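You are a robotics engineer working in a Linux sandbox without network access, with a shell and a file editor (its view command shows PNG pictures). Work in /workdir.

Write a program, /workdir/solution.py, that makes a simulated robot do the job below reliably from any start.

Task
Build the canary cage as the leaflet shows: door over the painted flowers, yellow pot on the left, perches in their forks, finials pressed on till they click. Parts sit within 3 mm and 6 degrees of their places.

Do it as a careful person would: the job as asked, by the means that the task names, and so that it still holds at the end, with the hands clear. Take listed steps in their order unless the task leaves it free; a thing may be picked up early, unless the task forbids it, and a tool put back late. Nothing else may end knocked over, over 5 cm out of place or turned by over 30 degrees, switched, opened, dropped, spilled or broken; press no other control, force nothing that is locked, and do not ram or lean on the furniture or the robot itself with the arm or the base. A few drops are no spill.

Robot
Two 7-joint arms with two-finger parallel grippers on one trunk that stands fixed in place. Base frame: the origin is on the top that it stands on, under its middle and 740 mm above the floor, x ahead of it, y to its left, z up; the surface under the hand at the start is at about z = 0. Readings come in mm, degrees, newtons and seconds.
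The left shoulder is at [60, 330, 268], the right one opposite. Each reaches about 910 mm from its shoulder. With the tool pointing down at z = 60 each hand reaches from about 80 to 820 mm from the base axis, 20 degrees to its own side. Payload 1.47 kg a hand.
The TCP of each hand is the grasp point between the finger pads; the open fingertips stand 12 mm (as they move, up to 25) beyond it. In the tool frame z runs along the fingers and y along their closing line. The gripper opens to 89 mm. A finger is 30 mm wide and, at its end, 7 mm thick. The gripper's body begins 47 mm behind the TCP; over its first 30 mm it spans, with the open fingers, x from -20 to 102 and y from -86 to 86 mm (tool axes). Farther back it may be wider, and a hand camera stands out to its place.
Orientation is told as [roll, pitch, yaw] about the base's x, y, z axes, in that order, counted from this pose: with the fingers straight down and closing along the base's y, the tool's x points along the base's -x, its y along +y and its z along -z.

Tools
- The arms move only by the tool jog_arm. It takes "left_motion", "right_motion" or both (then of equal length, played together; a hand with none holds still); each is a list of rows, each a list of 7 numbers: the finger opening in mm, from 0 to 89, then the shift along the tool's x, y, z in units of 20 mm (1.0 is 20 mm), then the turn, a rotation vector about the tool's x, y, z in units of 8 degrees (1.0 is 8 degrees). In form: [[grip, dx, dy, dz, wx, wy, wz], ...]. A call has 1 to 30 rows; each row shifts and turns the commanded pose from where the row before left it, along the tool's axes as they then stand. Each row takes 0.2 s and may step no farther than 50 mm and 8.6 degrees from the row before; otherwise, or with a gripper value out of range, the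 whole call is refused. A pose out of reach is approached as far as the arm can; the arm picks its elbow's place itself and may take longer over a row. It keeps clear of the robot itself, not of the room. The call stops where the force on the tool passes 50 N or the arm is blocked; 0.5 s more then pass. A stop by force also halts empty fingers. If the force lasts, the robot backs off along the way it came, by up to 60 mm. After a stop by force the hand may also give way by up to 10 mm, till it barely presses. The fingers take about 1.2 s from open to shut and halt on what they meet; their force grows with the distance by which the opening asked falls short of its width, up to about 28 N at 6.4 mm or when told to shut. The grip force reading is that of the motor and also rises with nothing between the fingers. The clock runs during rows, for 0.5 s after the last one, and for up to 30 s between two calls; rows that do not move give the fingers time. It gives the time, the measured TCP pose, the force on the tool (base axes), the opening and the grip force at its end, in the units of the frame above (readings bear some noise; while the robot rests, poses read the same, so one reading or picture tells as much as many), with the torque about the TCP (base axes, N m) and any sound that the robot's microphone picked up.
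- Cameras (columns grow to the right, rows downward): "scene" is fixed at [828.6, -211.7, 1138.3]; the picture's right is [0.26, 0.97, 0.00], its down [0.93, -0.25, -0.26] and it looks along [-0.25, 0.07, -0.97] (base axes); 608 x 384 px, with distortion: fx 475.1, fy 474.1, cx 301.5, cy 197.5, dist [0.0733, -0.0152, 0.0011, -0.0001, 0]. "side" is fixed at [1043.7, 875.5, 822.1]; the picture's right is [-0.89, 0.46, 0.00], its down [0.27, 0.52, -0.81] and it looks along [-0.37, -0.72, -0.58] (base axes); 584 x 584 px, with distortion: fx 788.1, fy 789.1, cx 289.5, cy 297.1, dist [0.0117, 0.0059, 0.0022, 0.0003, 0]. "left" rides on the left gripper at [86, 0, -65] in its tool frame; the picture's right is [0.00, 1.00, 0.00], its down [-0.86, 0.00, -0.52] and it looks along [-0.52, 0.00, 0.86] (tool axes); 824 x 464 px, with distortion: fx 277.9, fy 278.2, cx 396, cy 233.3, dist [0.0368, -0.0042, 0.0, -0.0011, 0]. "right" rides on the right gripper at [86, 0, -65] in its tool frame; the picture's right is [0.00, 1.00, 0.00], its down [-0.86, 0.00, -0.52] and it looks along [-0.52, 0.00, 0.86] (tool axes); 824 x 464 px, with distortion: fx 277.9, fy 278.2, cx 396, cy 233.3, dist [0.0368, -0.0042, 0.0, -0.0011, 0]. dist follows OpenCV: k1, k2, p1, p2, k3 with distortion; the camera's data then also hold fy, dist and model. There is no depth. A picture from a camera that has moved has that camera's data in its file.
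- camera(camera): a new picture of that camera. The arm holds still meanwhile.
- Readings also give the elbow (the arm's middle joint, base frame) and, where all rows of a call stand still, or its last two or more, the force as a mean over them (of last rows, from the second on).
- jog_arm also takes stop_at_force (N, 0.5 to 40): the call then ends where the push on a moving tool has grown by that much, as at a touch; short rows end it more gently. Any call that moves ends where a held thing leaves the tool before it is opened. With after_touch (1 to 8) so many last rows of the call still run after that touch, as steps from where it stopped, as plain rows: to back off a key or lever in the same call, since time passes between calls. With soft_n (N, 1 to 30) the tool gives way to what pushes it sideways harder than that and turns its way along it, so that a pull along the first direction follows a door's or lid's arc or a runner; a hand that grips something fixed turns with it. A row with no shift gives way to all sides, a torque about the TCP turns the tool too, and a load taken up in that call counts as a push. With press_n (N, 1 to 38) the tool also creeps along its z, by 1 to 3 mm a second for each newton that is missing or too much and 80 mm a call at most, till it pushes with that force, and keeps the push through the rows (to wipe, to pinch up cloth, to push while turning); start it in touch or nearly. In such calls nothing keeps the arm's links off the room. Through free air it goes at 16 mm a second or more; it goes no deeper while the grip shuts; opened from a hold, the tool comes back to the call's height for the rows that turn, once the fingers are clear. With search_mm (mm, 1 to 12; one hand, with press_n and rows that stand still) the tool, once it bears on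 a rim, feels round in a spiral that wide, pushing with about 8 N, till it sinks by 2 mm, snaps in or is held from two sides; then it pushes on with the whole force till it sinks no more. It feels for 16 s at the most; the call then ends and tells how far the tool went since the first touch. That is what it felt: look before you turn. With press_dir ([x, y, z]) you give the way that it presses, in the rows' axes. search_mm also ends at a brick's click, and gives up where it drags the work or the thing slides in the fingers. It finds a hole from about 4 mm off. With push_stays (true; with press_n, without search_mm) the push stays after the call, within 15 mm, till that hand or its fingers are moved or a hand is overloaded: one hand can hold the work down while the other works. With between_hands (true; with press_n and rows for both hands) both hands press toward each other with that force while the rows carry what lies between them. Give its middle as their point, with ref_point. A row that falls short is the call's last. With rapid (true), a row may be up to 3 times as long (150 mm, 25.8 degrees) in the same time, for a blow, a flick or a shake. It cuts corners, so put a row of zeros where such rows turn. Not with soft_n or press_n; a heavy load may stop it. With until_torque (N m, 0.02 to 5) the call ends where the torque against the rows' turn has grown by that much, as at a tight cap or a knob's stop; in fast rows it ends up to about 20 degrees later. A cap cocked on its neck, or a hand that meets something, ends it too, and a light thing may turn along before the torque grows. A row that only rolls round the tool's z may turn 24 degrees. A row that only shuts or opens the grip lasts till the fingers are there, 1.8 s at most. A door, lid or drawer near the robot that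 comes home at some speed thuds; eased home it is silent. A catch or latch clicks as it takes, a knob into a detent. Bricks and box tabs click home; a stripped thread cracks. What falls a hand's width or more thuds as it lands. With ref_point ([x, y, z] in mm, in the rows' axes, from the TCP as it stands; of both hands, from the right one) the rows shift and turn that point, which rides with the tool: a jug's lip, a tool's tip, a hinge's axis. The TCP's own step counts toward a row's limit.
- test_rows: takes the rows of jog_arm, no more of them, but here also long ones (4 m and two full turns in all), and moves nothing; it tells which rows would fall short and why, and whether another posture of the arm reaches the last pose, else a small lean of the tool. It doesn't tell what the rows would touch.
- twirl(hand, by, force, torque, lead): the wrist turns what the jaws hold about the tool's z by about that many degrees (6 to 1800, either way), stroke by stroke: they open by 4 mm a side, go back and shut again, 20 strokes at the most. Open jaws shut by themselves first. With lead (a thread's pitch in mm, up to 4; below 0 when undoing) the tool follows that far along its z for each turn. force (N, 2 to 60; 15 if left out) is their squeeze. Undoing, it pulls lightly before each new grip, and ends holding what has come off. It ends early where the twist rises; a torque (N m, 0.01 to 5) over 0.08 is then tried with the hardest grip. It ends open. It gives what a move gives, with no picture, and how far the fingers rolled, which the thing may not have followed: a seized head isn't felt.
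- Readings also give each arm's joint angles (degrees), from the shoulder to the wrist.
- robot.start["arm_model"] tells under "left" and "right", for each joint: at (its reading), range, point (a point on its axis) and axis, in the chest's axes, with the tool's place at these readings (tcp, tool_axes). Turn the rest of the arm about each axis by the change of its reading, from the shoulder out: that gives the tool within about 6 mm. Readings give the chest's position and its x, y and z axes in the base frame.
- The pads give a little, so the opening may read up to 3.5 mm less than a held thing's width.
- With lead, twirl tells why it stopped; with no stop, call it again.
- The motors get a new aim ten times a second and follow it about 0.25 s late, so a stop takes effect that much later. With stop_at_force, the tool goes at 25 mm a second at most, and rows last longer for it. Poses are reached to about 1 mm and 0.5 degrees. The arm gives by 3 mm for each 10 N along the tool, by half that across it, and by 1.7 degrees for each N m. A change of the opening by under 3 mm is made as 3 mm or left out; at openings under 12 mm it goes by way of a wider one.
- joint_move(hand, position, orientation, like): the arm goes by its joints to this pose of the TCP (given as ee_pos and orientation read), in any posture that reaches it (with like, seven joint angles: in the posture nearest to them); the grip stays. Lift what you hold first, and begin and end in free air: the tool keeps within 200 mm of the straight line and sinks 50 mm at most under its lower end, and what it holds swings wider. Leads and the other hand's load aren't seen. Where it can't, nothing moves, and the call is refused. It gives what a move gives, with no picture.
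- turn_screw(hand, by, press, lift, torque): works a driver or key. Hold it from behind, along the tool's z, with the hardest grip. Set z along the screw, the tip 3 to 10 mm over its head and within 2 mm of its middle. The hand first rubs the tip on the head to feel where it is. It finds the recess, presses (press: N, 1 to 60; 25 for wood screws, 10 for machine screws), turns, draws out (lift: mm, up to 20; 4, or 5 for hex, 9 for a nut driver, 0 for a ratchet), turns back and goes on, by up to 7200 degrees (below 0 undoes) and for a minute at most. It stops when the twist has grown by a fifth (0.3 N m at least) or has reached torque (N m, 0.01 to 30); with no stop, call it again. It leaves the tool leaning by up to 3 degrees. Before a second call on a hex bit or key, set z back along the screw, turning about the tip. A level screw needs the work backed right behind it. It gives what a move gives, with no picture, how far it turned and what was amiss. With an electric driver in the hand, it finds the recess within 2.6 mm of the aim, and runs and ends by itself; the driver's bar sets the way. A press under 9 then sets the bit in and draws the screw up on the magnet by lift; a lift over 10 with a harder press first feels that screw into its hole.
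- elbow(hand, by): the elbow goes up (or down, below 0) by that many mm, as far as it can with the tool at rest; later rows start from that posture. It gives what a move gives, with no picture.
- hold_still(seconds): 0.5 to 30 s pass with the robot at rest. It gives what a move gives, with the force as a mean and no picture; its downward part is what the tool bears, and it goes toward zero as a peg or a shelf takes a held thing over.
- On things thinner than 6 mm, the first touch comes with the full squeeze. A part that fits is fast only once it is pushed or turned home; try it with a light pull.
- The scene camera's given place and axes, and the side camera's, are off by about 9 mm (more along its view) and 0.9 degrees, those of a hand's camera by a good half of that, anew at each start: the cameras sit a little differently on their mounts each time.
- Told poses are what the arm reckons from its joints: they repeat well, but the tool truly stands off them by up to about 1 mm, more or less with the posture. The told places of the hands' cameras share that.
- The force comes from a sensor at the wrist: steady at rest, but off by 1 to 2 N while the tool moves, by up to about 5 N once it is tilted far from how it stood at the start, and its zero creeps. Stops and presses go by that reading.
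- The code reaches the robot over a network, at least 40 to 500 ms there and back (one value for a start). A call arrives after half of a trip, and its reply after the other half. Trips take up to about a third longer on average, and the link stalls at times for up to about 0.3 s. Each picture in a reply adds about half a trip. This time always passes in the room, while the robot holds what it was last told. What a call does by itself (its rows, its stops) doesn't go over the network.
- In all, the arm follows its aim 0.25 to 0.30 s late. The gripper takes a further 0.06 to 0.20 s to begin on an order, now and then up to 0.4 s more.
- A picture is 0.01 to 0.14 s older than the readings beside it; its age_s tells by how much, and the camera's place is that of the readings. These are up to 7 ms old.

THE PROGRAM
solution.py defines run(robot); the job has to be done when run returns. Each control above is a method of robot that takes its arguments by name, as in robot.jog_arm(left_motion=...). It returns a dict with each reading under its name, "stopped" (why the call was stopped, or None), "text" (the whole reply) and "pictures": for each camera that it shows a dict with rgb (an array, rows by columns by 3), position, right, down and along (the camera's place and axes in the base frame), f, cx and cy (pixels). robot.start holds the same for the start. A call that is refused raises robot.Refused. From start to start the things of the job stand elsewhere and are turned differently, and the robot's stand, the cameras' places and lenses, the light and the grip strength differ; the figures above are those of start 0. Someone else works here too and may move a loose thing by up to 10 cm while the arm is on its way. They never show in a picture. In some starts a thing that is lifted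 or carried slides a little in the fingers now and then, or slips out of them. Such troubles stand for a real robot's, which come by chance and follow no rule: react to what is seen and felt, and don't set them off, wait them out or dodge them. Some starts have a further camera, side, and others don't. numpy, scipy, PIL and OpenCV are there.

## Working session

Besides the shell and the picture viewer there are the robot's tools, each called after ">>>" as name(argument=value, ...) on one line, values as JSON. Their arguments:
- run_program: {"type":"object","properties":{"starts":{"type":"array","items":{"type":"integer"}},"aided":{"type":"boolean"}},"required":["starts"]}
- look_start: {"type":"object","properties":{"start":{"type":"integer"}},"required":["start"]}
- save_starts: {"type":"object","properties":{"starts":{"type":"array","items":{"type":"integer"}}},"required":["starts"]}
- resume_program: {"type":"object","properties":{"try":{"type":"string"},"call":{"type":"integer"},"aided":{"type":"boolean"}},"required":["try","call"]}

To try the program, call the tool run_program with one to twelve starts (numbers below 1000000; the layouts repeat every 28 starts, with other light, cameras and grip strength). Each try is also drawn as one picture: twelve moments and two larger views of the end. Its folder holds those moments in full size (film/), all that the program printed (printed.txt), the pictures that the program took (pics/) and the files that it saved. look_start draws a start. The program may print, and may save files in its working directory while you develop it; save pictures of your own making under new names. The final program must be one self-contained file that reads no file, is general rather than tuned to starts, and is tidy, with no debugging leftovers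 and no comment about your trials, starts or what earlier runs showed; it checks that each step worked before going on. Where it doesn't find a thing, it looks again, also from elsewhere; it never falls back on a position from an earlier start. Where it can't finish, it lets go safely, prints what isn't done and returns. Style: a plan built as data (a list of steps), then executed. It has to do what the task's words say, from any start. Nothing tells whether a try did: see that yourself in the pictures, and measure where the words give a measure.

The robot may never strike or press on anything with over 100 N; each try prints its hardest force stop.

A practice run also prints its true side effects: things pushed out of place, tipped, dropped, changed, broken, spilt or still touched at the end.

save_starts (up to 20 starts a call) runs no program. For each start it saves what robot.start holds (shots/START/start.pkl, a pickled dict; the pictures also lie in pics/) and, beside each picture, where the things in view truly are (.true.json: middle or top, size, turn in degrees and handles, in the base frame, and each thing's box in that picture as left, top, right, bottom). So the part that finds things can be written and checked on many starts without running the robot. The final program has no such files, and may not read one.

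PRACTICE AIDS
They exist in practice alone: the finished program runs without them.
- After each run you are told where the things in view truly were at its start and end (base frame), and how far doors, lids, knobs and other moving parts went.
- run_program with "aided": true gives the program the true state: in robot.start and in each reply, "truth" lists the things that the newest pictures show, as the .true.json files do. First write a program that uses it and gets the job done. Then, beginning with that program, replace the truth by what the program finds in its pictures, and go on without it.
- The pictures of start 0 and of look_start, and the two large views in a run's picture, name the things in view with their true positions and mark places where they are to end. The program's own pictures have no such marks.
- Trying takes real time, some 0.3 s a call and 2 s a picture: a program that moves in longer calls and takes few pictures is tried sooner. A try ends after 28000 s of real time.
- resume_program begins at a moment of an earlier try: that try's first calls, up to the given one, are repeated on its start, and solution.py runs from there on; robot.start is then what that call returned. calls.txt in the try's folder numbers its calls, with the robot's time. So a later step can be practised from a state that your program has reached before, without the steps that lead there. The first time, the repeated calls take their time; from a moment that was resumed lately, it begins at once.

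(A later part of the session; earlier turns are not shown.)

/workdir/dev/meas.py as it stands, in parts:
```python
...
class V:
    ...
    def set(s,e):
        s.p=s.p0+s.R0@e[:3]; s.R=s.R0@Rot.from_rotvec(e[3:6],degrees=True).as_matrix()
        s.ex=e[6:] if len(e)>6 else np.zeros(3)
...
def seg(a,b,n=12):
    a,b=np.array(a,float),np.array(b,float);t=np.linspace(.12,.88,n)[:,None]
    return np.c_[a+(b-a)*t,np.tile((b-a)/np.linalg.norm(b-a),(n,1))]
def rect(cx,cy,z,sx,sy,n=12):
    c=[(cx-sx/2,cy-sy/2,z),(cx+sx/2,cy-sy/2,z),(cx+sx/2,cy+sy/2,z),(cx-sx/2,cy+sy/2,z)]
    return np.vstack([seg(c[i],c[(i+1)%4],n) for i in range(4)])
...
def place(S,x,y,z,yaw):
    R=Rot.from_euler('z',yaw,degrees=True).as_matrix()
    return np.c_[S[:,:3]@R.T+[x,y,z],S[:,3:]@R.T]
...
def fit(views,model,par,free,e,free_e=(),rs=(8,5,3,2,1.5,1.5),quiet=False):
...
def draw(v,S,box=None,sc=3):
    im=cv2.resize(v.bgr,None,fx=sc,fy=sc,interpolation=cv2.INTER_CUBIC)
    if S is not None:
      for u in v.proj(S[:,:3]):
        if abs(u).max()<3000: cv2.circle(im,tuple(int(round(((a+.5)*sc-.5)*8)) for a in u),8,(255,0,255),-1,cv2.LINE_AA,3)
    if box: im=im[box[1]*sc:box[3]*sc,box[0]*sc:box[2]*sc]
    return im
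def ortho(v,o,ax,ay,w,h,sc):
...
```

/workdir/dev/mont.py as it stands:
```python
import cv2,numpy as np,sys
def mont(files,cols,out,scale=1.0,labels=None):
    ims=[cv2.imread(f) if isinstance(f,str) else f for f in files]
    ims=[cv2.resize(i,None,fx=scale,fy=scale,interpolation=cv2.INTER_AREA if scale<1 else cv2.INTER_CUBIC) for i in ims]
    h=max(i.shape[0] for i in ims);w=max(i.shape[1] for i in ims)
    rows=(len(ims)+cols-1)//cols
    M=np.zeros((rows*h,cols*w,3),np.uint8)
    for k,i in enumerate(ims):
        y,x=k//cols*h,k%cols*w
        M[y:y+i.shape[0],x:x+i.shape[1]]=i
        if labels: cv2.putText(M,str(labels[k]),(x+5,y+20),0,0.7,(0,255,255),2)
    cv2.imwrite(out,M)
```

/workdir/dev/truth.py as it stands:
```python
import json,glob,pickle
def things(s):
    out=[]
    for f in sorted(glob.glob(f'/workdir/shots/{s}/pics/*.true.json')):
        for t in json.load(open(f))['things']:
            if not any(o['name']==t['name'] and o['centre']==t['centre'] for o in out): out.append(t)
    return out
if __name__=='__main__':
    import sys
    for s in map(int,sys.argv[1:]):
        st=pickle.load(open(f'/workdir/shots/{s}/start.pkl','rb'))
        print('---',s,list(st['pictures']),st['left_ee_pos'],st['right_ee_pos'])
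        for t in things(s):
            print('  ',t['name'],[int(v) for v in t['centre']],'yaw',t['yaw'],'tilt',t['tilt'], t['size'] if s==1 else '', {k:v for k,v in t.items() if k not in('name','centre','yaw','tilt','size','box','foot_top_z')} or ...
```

View /workdir/v/a.png

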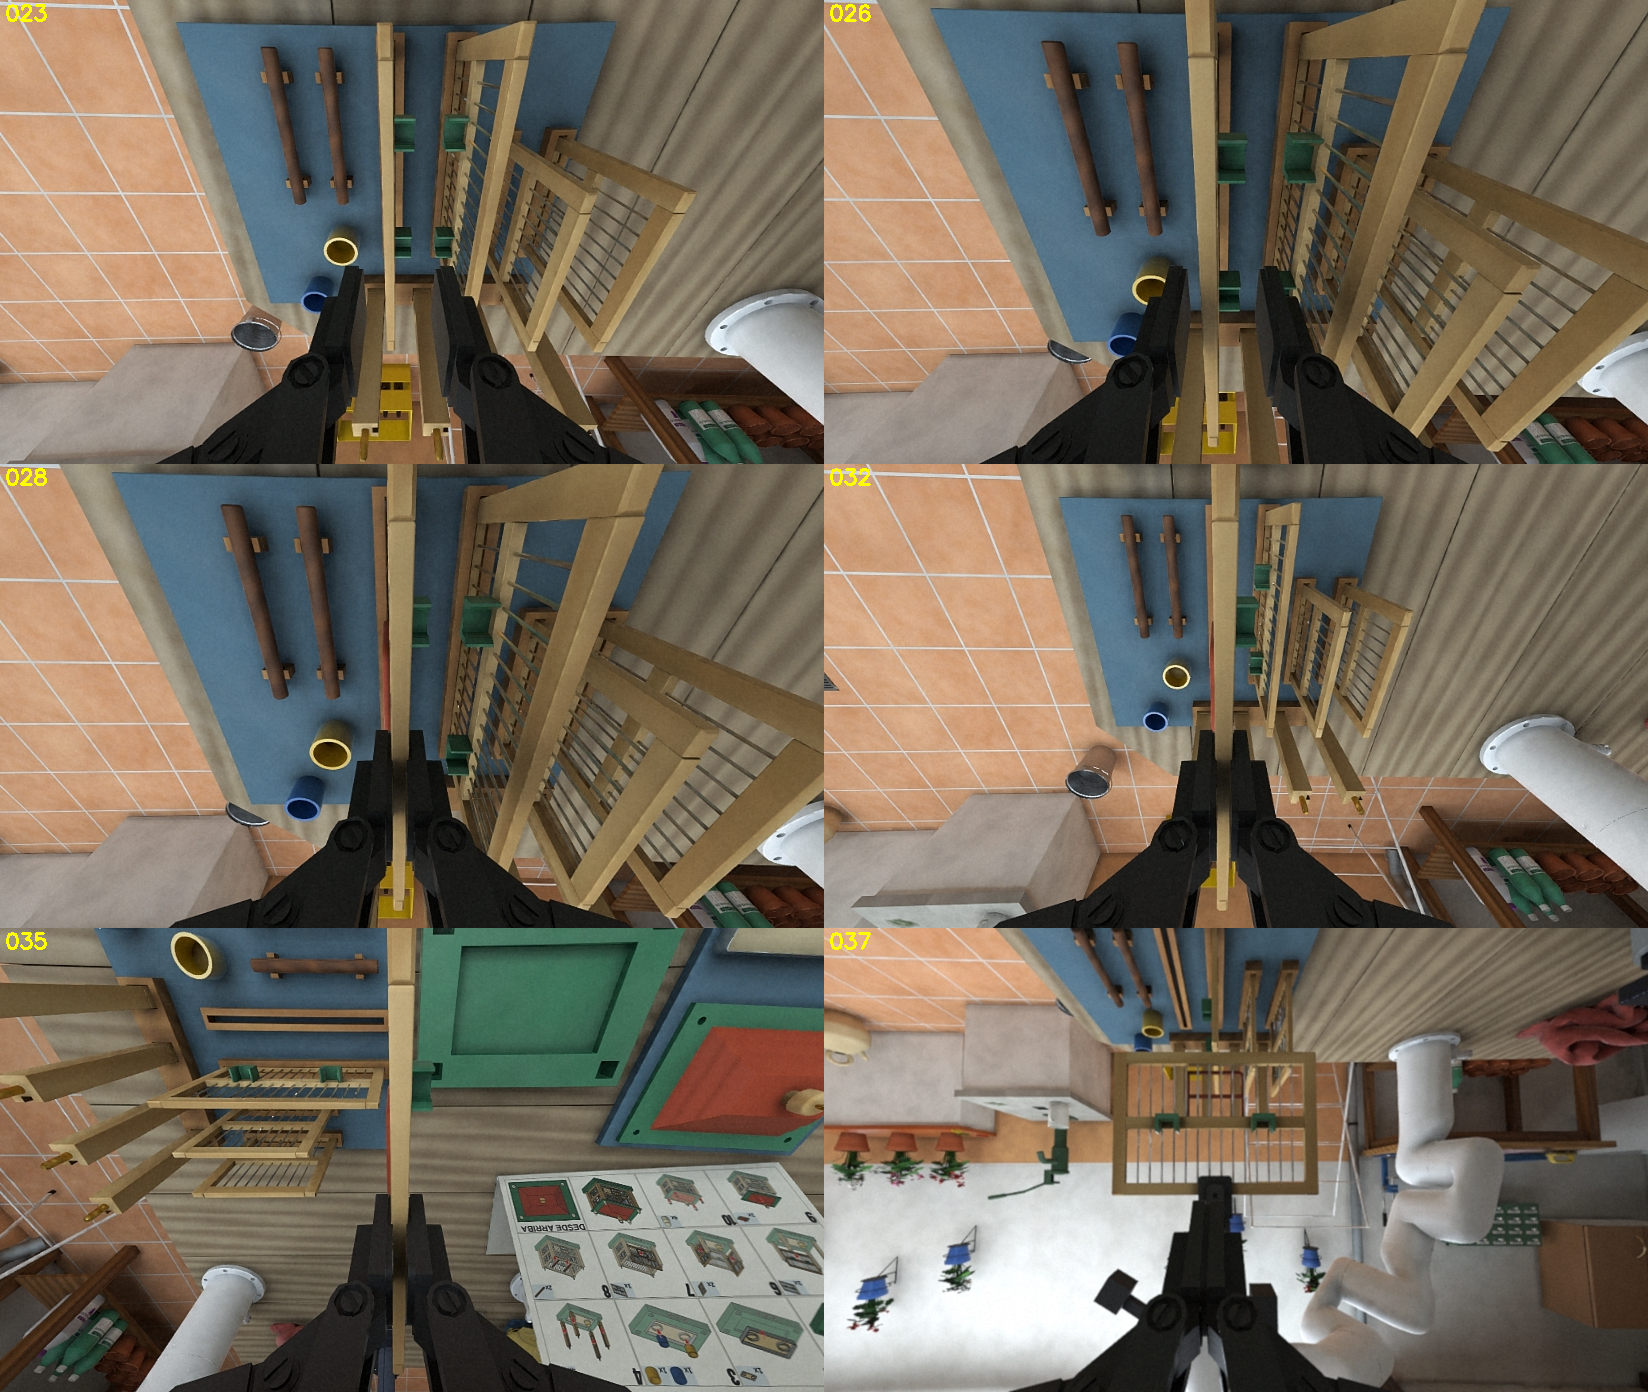

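View /workdir/v/b.png

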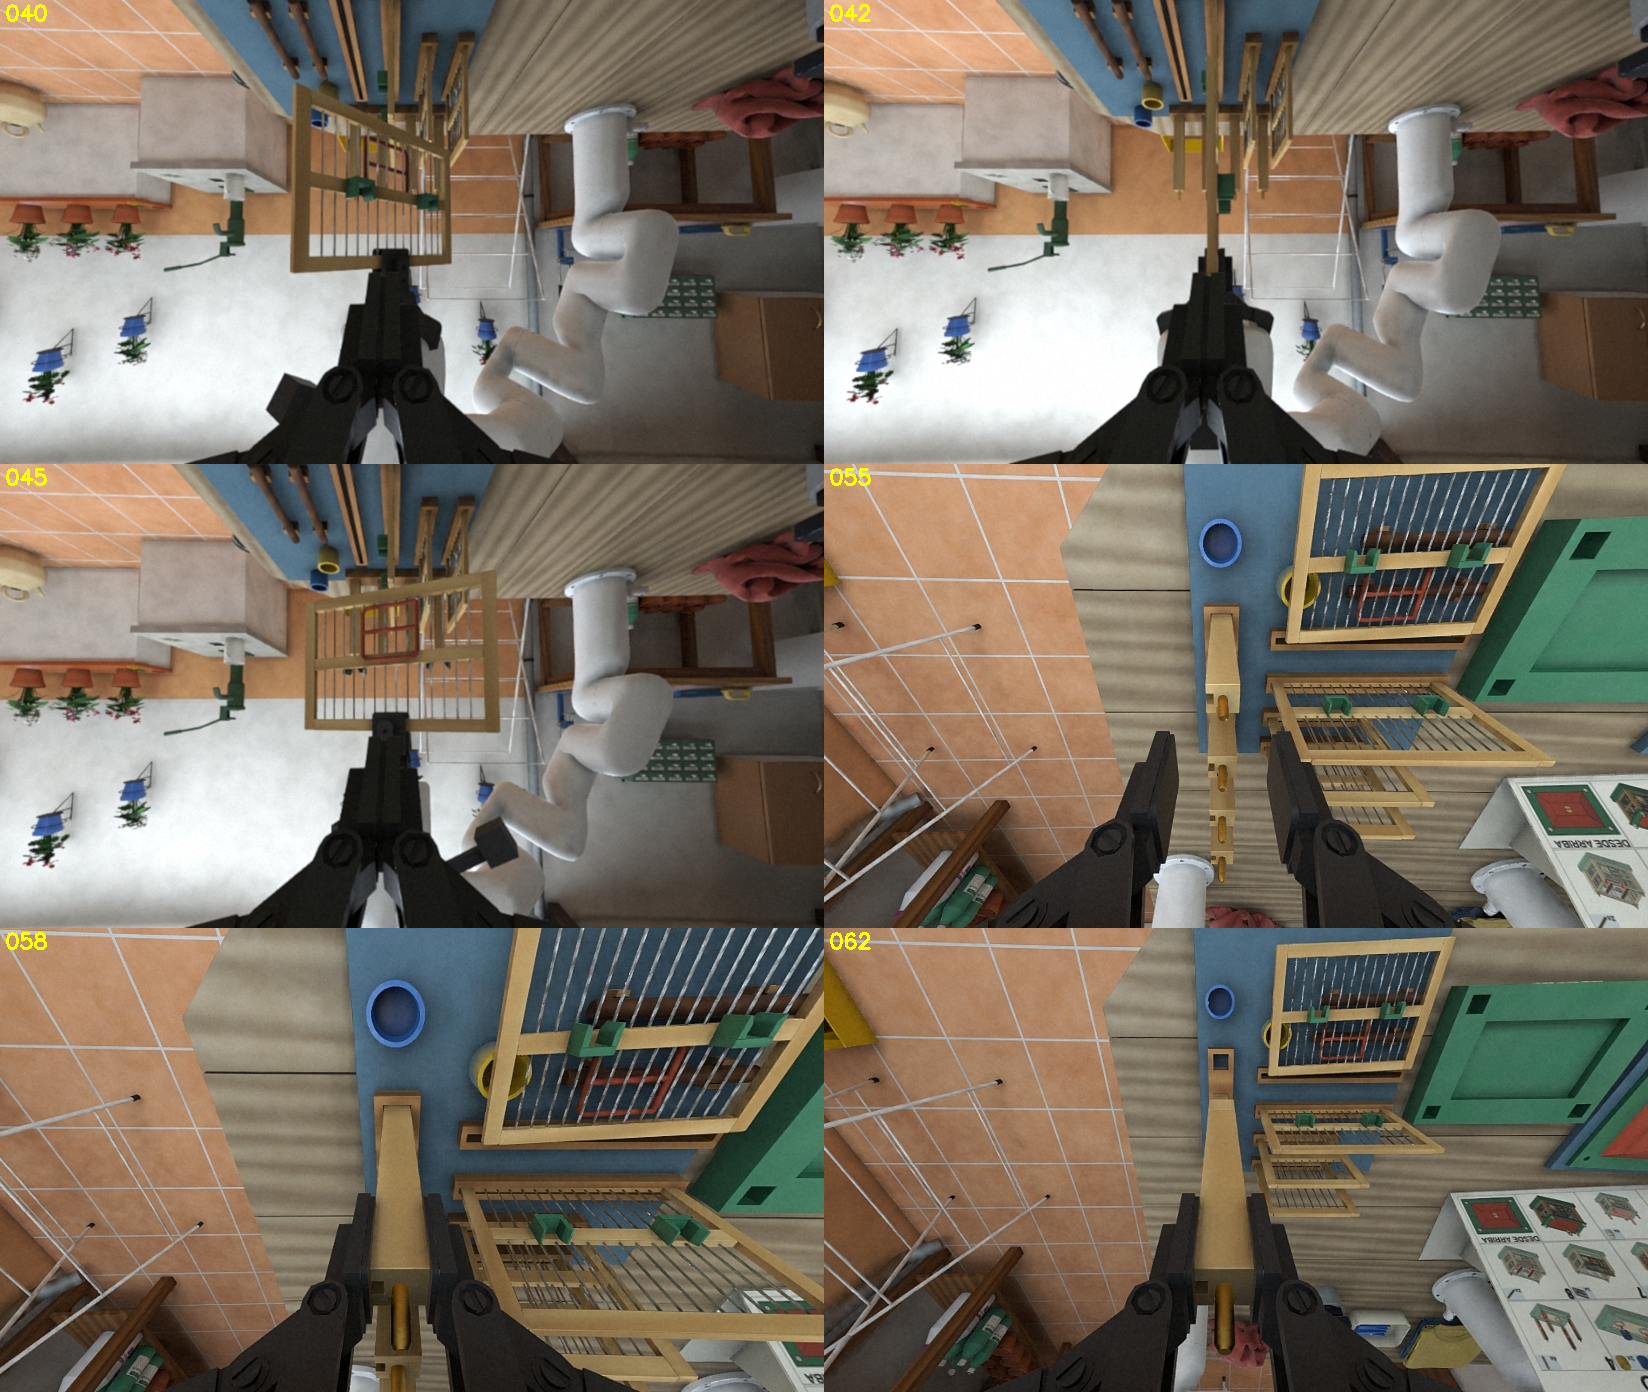

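View /workdir/v/c.png

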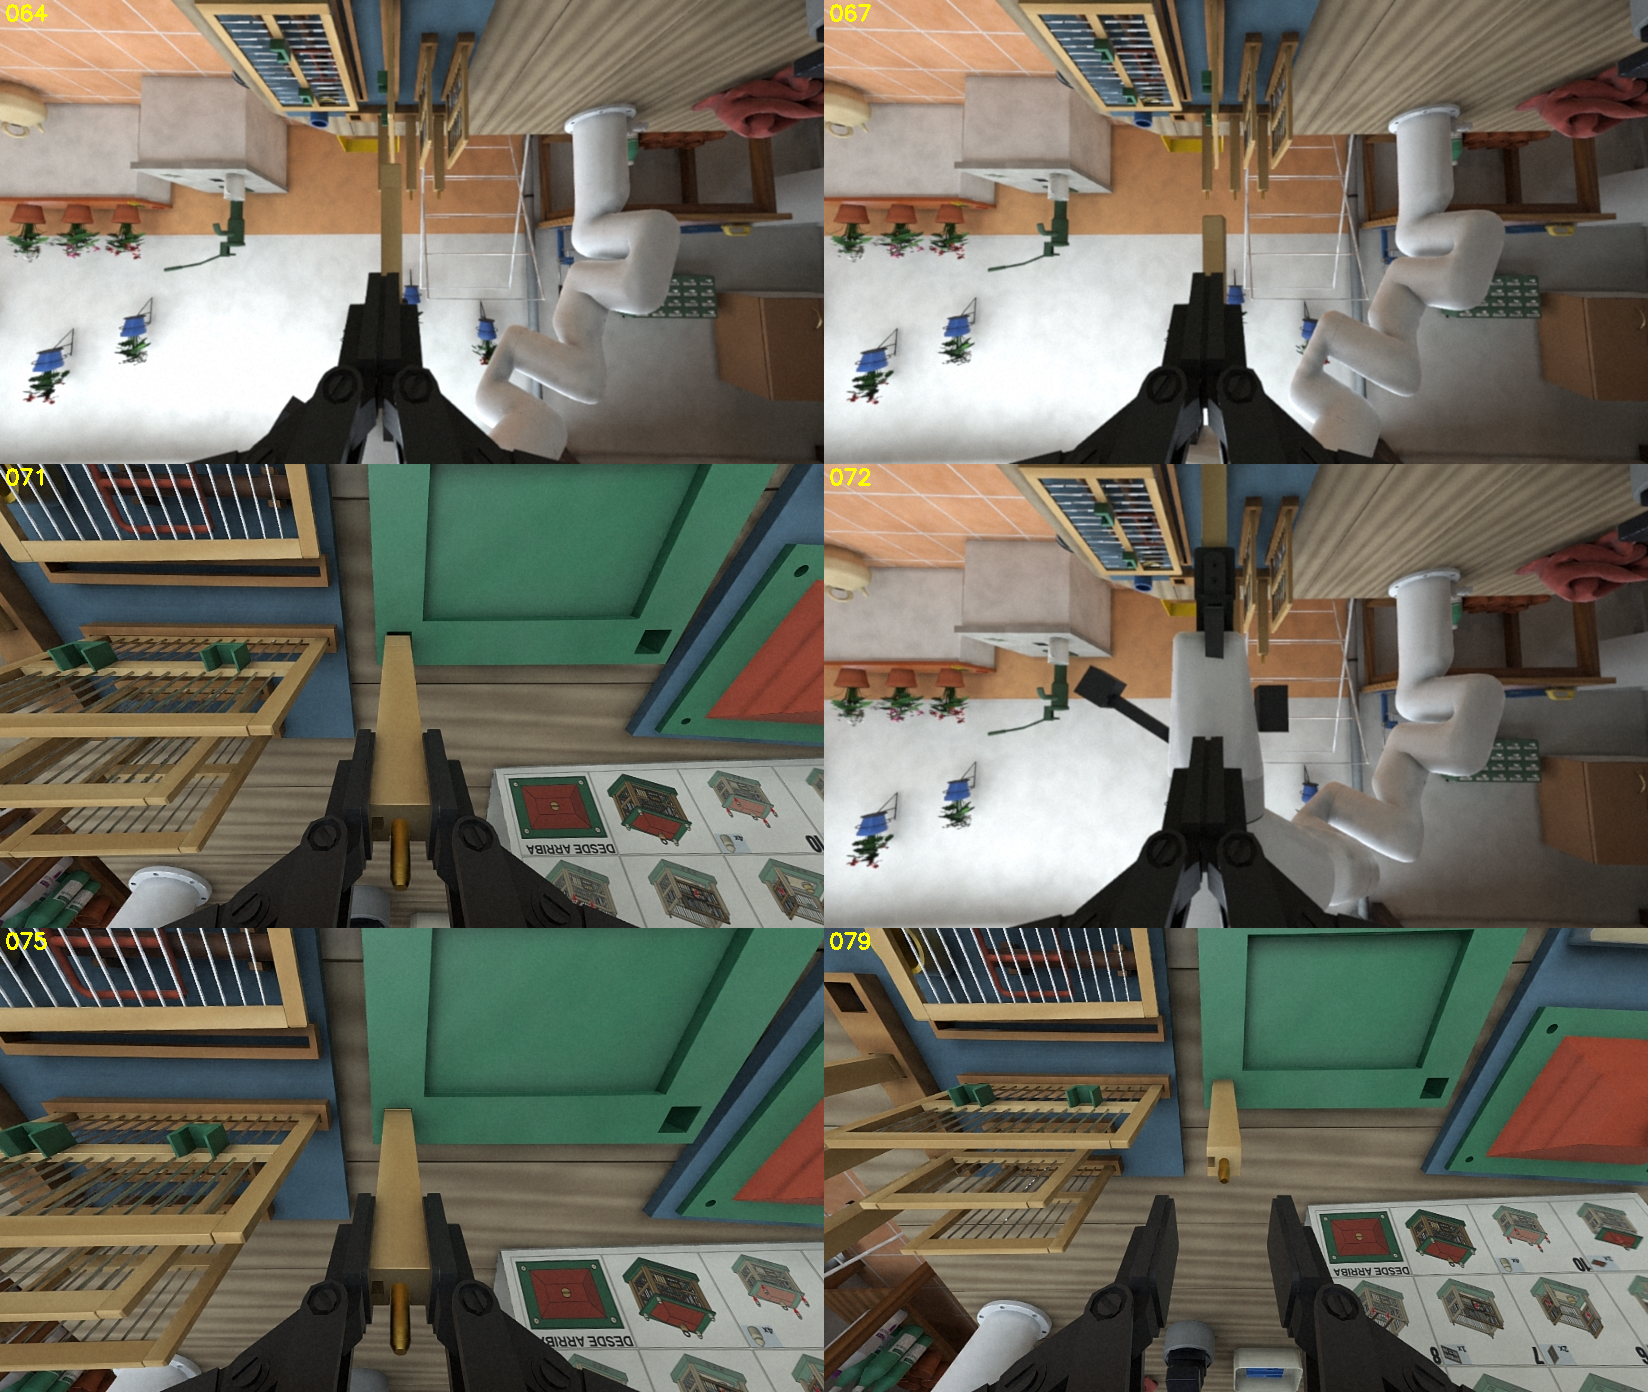

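View /workdir/v/d.png

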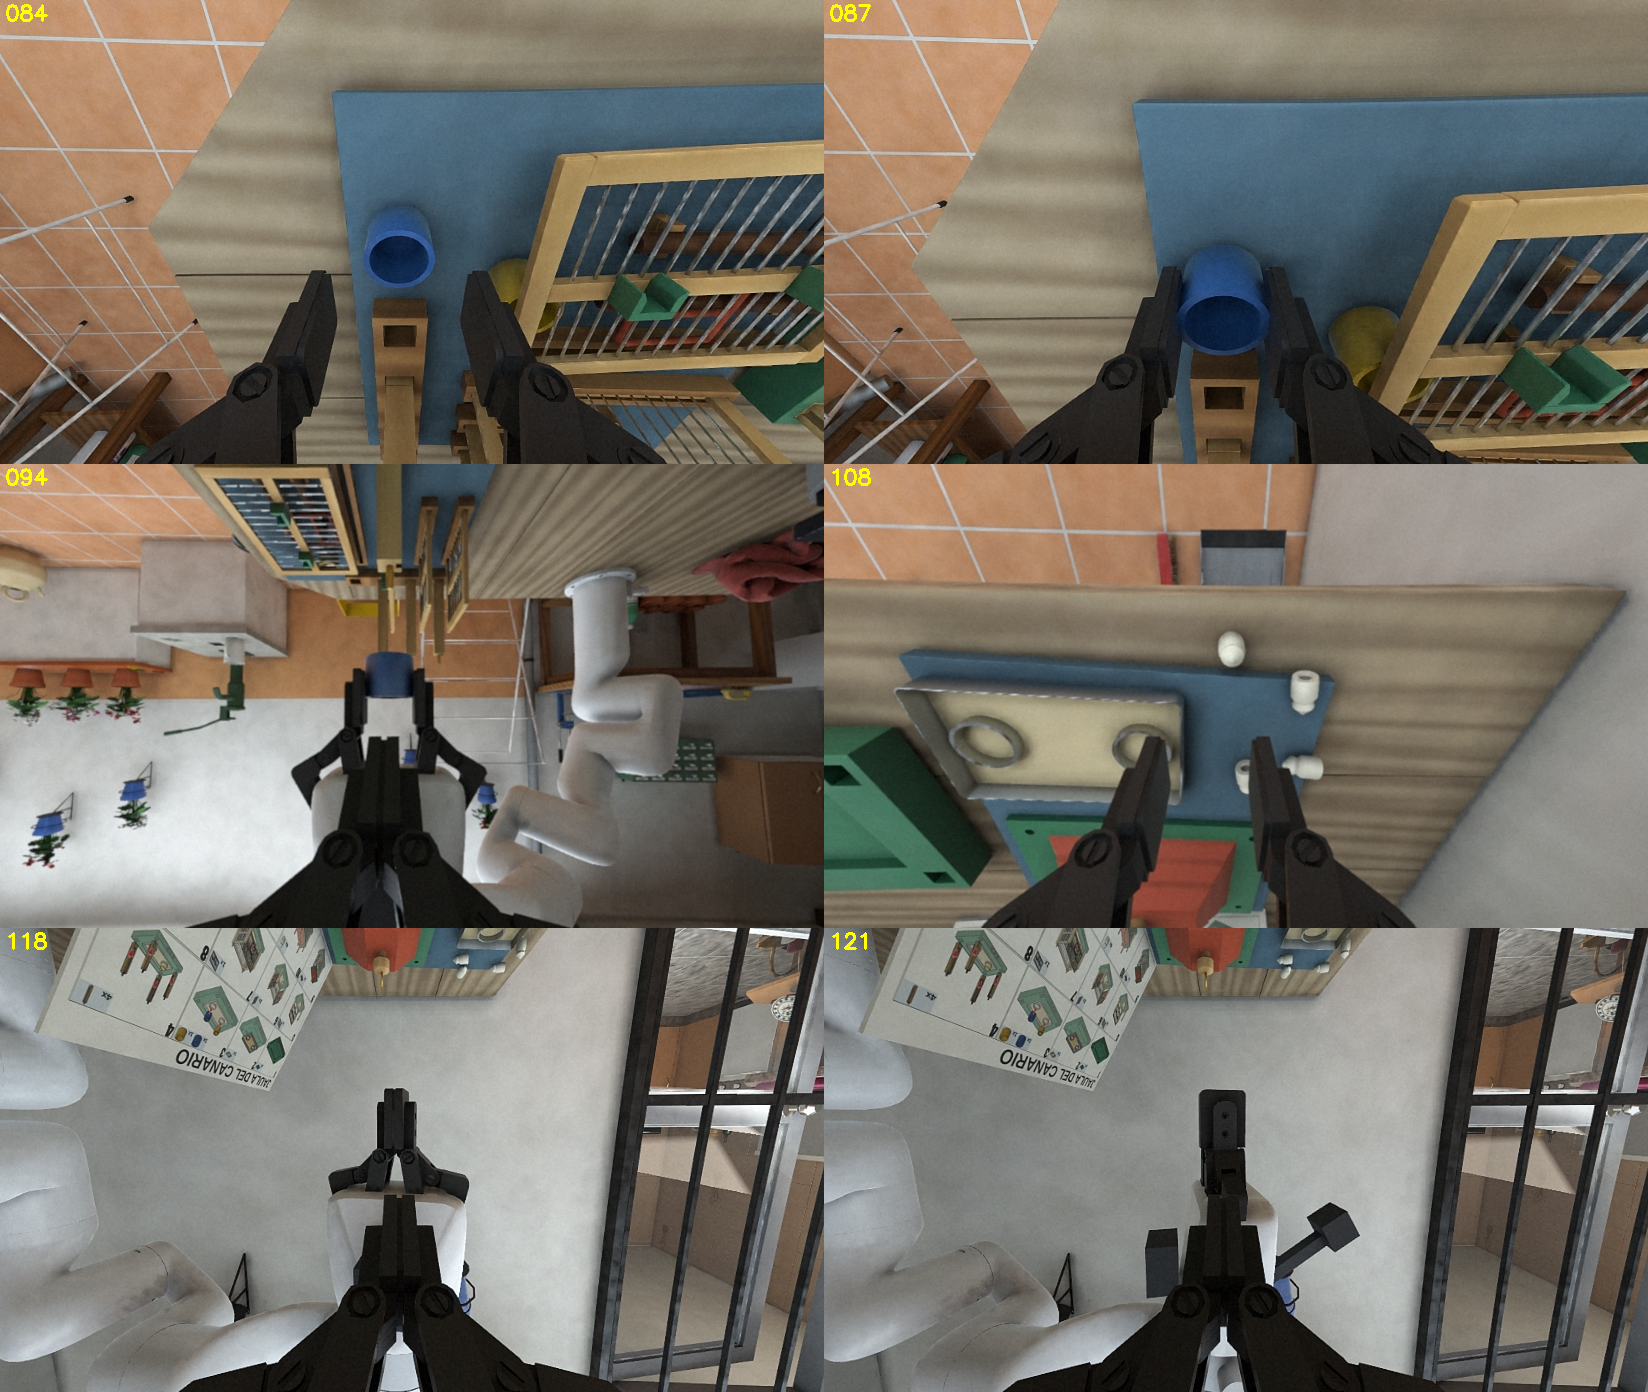

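```bash
cd /workdir; cat dev/t5.py; cat > dev/t6.py <<'E'
import sys;sys.path.insert(0,'dev')
from meas import *
from mont import mont
P='runs/007_start4/pics/'
vs=[V(P+f+'_left.png') for f in['008','011','015','017','020']]
def base(p):
    S=[rect(0,0,34,250,180,20),rect(0,0,34,172,102,16)]+[rect(sx*105,sy*70,34,21,21,3) for sx in(-1,1) for sy in(-1,1)]
    return place(np.vstack(S),p['x'],p['y'],p['z'],p['yaw'])
p,e=fit(vs,base,dict(x=590,y=-170,z=0,yaw=90),['x','y','yaw'],np.zeros(9),range(6),rs=(10,8,5,3))
p,e=fit(vs,base,p,['x','y','yaw','z'],e,range(9),rs=(3,2,1.5,1.5))
import pickle;pickle.dump(e,open('dev/e4l.pkl','wb'))
for v in vs:
    fit([v],base,p,['x','y','yaw'],e,(),rs=(1.5,1.5))
mont([draw(v,base(p),sc=1) for v in vs],2,'v/a.png')
E
python dev/t6.py
```

```text
import sys;sys.path.insert(0,'/workdir/dev')
from meas import *
from truth import things
W=np.full((1000,1400,3),255,np.uint8)
def xy(a,b): return int((a+1.2)*500),int((0.9-b)*450)
for a in np.arange(-1.2,1.6,.2): cv2.line(W,(xy(a,0)[0],0),(xy(a,0)[0],1000),(200,200,200));cv2.putText(W,f'{a:.1f}',(xy(a,0)[0],990),0,.5,0)
for b in np.arange(-1.2,1,.2): cv2.line(W,(0,xy(0,b)[1]),(1400,xy(0,b)[1]),(200,200,200));cv2.putText(W,f'{b:.1f}',(0,xy(0,b)[1]),0,.5,0)
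rng=np.random.default_rng(0)
for s in range(28):
    for c in('scene','left','right'):
        im=cv2.GaussianBlur(cv2.imread(f'/workdir/shots/{s}/pics/000_{c}.png'),(0,0),.8).astype(float)
        T=json.load(open(f'/workdir/shots/{s}/pics/000_{c}.true.json'))['things']
        for t in T:
            if 'box' not in t: continue
            x0,y0,x1,y1=np.maximum(t['box'],0);P=im[y0:y1,x0:x1].reshape(-1,3)
            if len(P)<10: continue
            for q in P[rng.integers(len(P),size=60)]:
                if q.max()>40: cv2.circle(W,xy(np.log((q[2]+4)/(q[1]+4)),np.log((q[0]+4)/(q[1]+4))),1,tuple(q),-1)
cv2.imwrite('/workdir/v/a.png',W)
{'x': 588.76, 'y': -169.67, 'yaw': 90.06} e [-0.39  2.17 -2.33 -0.25 -0.16 -0.18  0.    0.    0.  ] n 786 med 0.15
{'x': 588.84, 'y': -169.55, 'yaw': 90.14, 'z': -17.84} e [-0.84 -6.83 13.91 -0.17 -0.15 -0.24 -0.34 -0.42 -0.18] n 785 med 0.144
{'x': 588.86, 'y': -169.64, 'yaw': 90.18} e [-0.84 -6.83 13.91 -0.17 -0.15 -0.24 -0.34 -0.42 -0.18] n 143 med 0.138
{'x': 588.82, 'y': -169.53, 'yaw': 90.18} e [-0.84 -6.83 13.91 -0.17 -0.15 -0.24 -0.34 -0.42 -0.18] n 192 med 0.095
{'x': 588.86, 'y': -169.43, 'yaw': 90.14} e [-0.84 -6.83 13.91 -0.17 -0.15 -0.24 -0.34 -0.42 -0.18] n 109 med 0.097
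{'x': 588.89, 'y': -169.53, 'yaw': 90.11} e [-0.84 -6.83 13.91 -0.17 -0.15 -0.24 -0.34 -0.42 -0.18] n 161 med 0.178
{'x': 588.76, 'y': -169.55, 'yaw': 90.13} e [-0.84 -6.83 13.91 -0.17 -0.15 -0.24 -0.34 -0.42 -0.18] n 179 med 0.118
```

View /workdir/v/a.png

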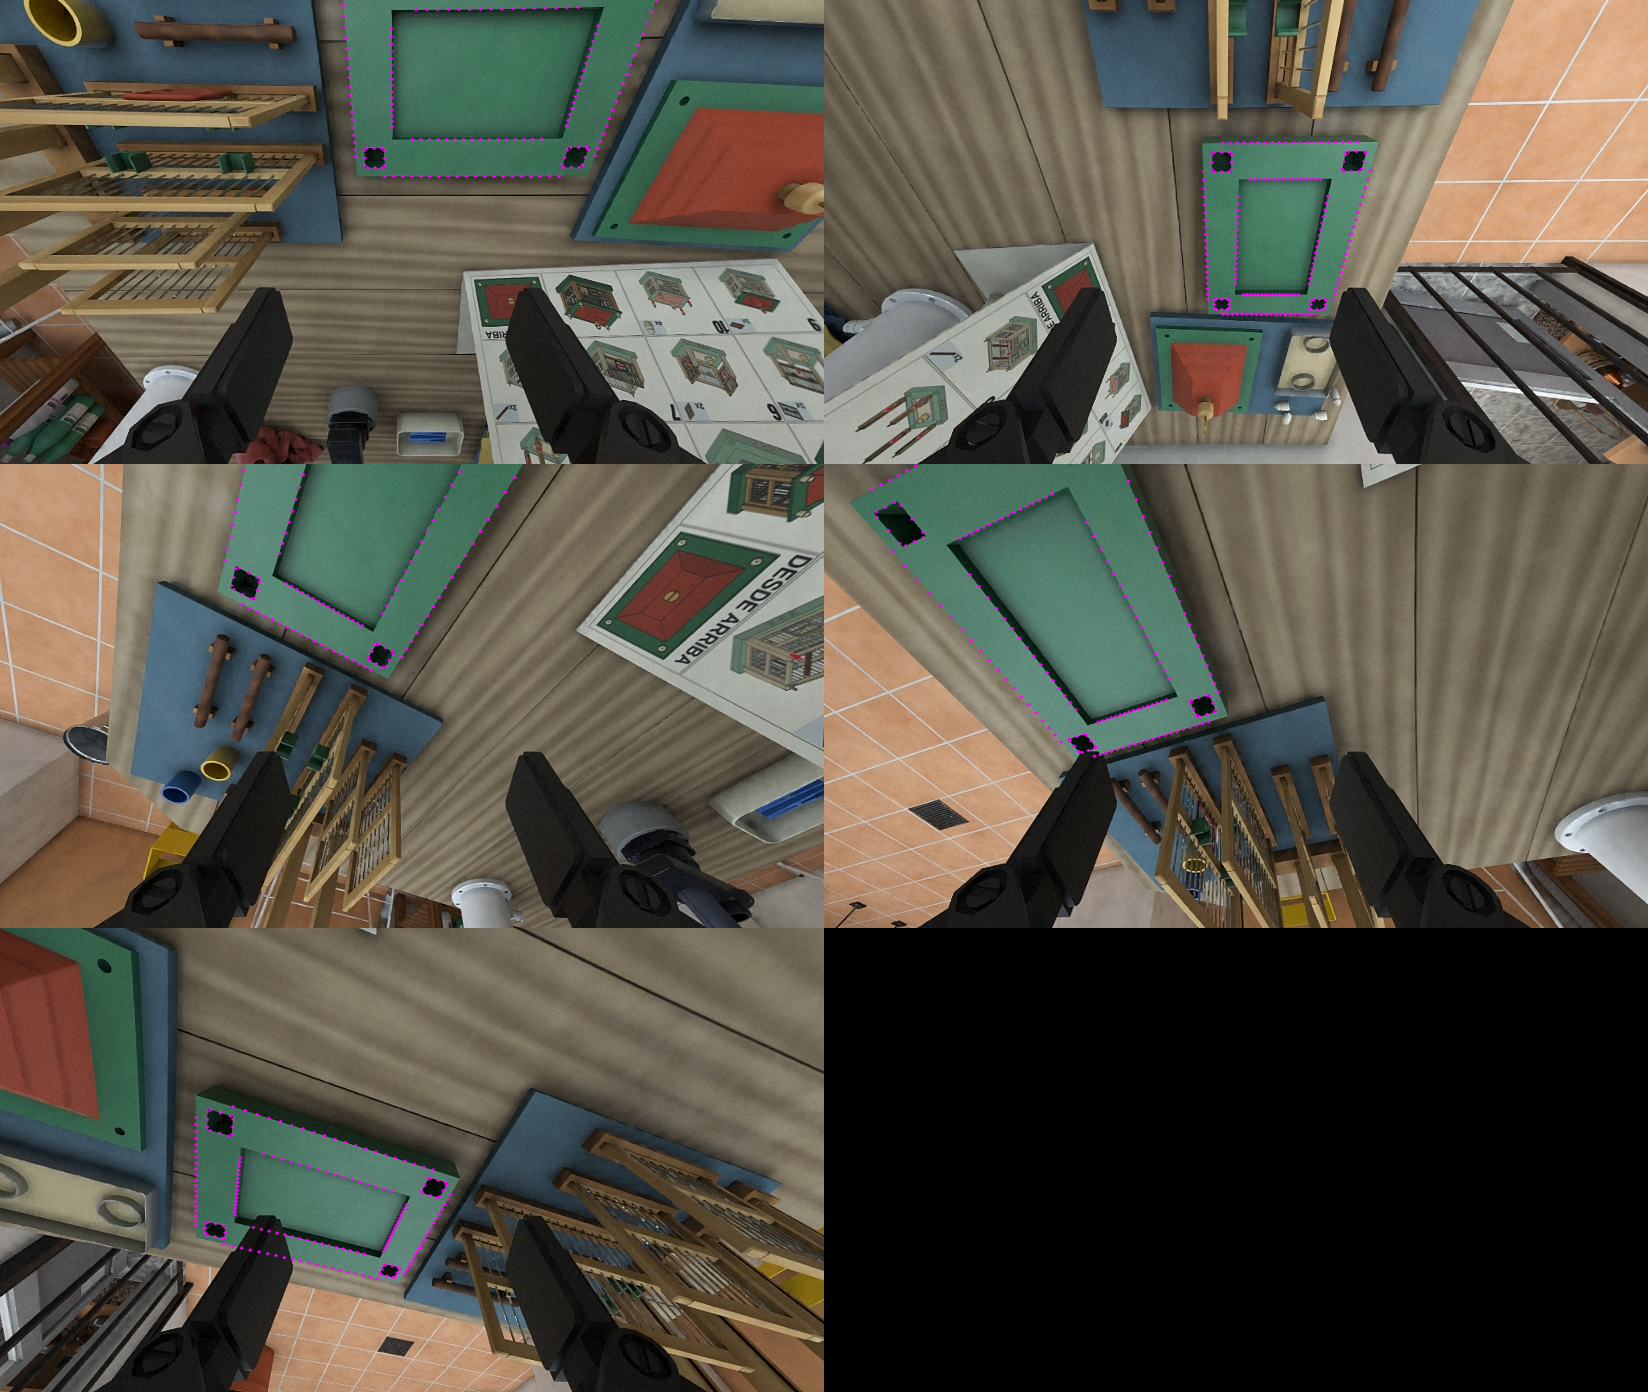

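```bash
cd /workdir; sed -i "s/\['x','y','yaw','z'\],e,range(9)/['x','y','yaw'],e,range(9)/" dev/t6.py; python dev/t6.py | head -2; cat > dev/t7.py <<'E'
import sys,pickle;sys.path.insert(0,'dev')
from meas import *
from mont import mont
P='runs/007_start4/pics/'
el=pickle.load(open('dev/e4l.pkl','rb')); er=np.array([4.16,-1.05,0.66,-0.31,0.12,0.04,0,-0.45,-1.52])
def L(n):
    v=V(P+n+'_left.png');v.set(el);return v
def Rr(n):
    v=V(P+n+'_right.png');v.set(er);return v
X,Y,Z=np.eye(3)
# panel in hand, seen by right cam: panel plane y=-19.5 (forks toward -y)
v=Rr('037')
a=ortho(v,np.array([520,-19.5-17,319.5-146]),X,Z,(-70,70),(40,100),6)
v=L('026')
b=ortho(v,np.array([527,95,14+88.]),X,Y,(-10,60),(-70,-20),10)
c=ortho(v,np.array([527,95,14+76.]),X,Y,(-10,60),(-70,-20),10)
v=L('058')
d=cv2.resize(v.bgr[70:150,550:650],None,fx=8,fy=8,interpolation=cv2.INTER_CUBIC)
mont([a,b,c,d],2,'v/a.png')
E
python dev/t7.py
```

```text
{'x': 588.76, 'y': -169.67, 'yaw': 90.06} e [-0.39  2.17 -2.33 -0.25 -0.16 -0.18  0.    0.    0.  ] n 786 med 0.15
{'x': 588.78, 'y': -169.67, 'yaw': 90.07} e [-0.77  2.32 -1.26 -0.16 -0.19 -0.17 -0.38 -0.51 -0.27] n 786 med 0.138
```

View /workdir/v/a.png

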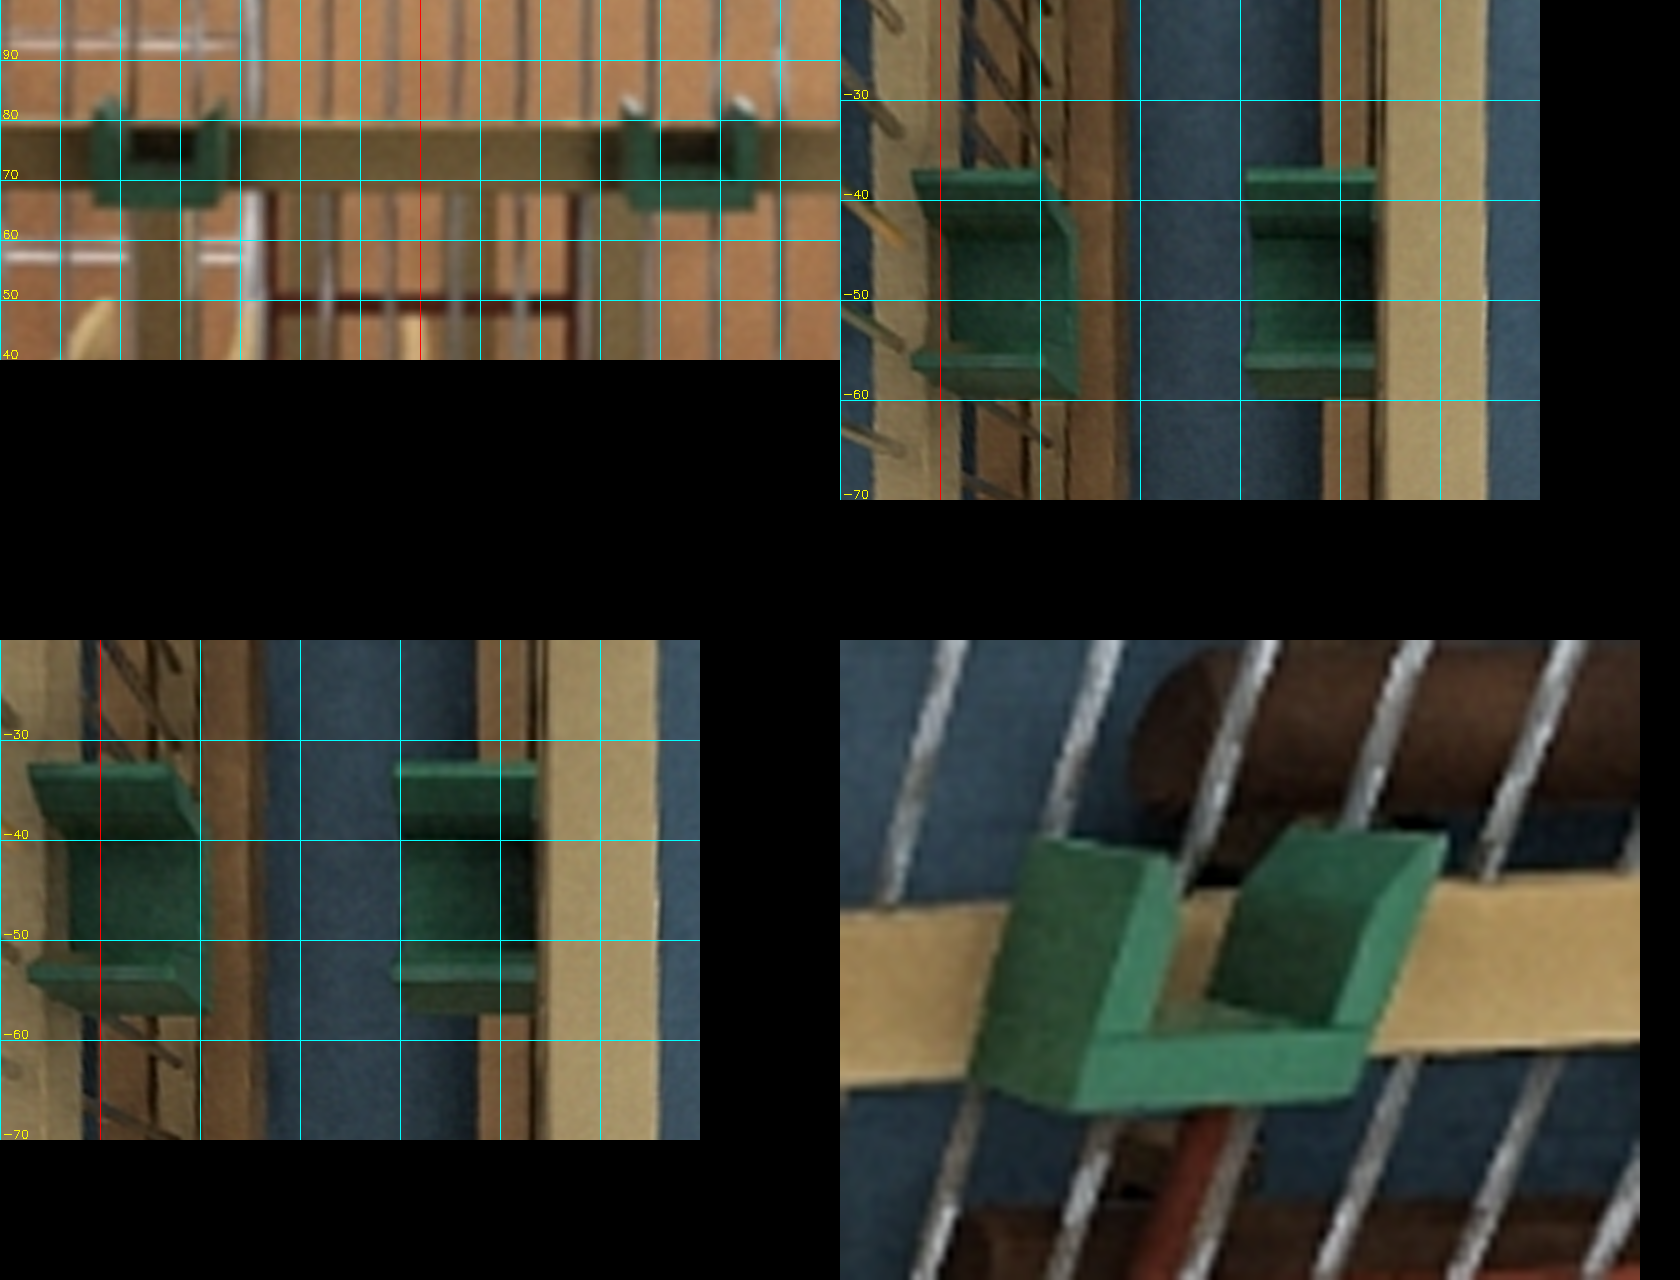

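```bash
cd /workdir; cat > dev/t8.py <<'E'
import sys,pickle;sys.path.insert(0,'dev')
from meas import *
from mont import mont
P='runs/007_start4/pics/'
el=pickle.load(open('dev/e4l.pkl','rb')); er=np.array([4.16,-1.05,0.66,-0.31,0.12,0.04,0,-0.45,-1.52])
def L(n):
    v=V(P+n+'_left.png');v.set(el);return v
def Rr(n):
    v=V(P+n+'_right.png');v.set(er);return v
X,Y,Z=np.eye(3)
vs=[L(n) for n in('058','055','071','075','008')]
def pan(p):
    w=p['w']/2;h=p['h']
    S=[seg((-w,3,h),(w,3,h)),seg((-w,-3,h),(w,-3,h)),seg((-w+12,3,h-p['r']),(w-12,3,h-p['r'])),seg((-w,3,20),(-w,3,h)),seg((w,3,20),(w,3,h))]
    S+=[seg((-w+12,3,p['m0']),(w-12,3,p['m0']))]
    return place(np.vstack(S),p['x'],p['y'],14,p['yaw'])
p,_=fit(vs,pan,dict(x=526,y=95,yaw=-90,w=197,h=140,r=12,m0=63),['x','y','yaw','w','h','r','m0'],el,rs=(3,2,1.5,1.5))
a=[]
for v in vs[:4]:
    a.append(ortho(v,np.array([p['x']+17,p['y'],14.]),-Y,Z,(-65,65),(50,95),6))
v=L('079');a.append(ortho(v,np.array([570-1.2,95,28.]),-Y,X,(-120,120),(-30,30),3.3))
v=L('035');a.append(ortho(v,np.array([570-1.2,95,28.]),-Y,X,(-120,120),(-30,30),3.3))
v=L('084');a.append(ortho(v,np.array([595-1.2,253,34.]),X,Y,(-90,40),(-30,30),6))
v=L('062');a.append(ortho(v,np.array([595-1.2,253,34.]),X,Y,(-90,40),(-30,30),6))
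v=L('023');a.append(ortho(v,np.array([625-1.2,65,28.]),Y,X,(-80,80),(-20,60),5))
v=L('028');a.append(ortho(v,np.array([625-1.2,65,28.]),Y,X,(-80,80),(-20,60),5))
mont(a,2,'v/a.png')
v=L('118');a=[ortho(v,np.array([519.3,-169.7,327.2]),X,Z,(-110,110),(-40,200),3.5)]
v=L('121');a.append(ortho(v,np.array([519.3,-169.7,327.2]),X,Z,(-110,130),(-40,200),3.5))
v=Rr('072');a.append(ortho(v,np.array([518.5,-64,193.5]),X,Z,(-110,130),(-40,260),3.))
v=Rr('094');a.append(ortho(v,np.array([520,-88.5,290.4]),X,Z,(-110,110),(-50,150),3.5))
mont(a,2,'v/b.png')
E
python dev/t8.py
```

```text
{'x': 526.13, 'y': 95.53, 'yaw': -89.58, 'w': 200.77, 'h': 140.4, 'r': 12.16, 'm0': 60.93} e [-0.77  2.32 -1.26 -0.16 -0.19 -0.17 -0.38 -0.51 -0.27] n 192 med 0.602
```

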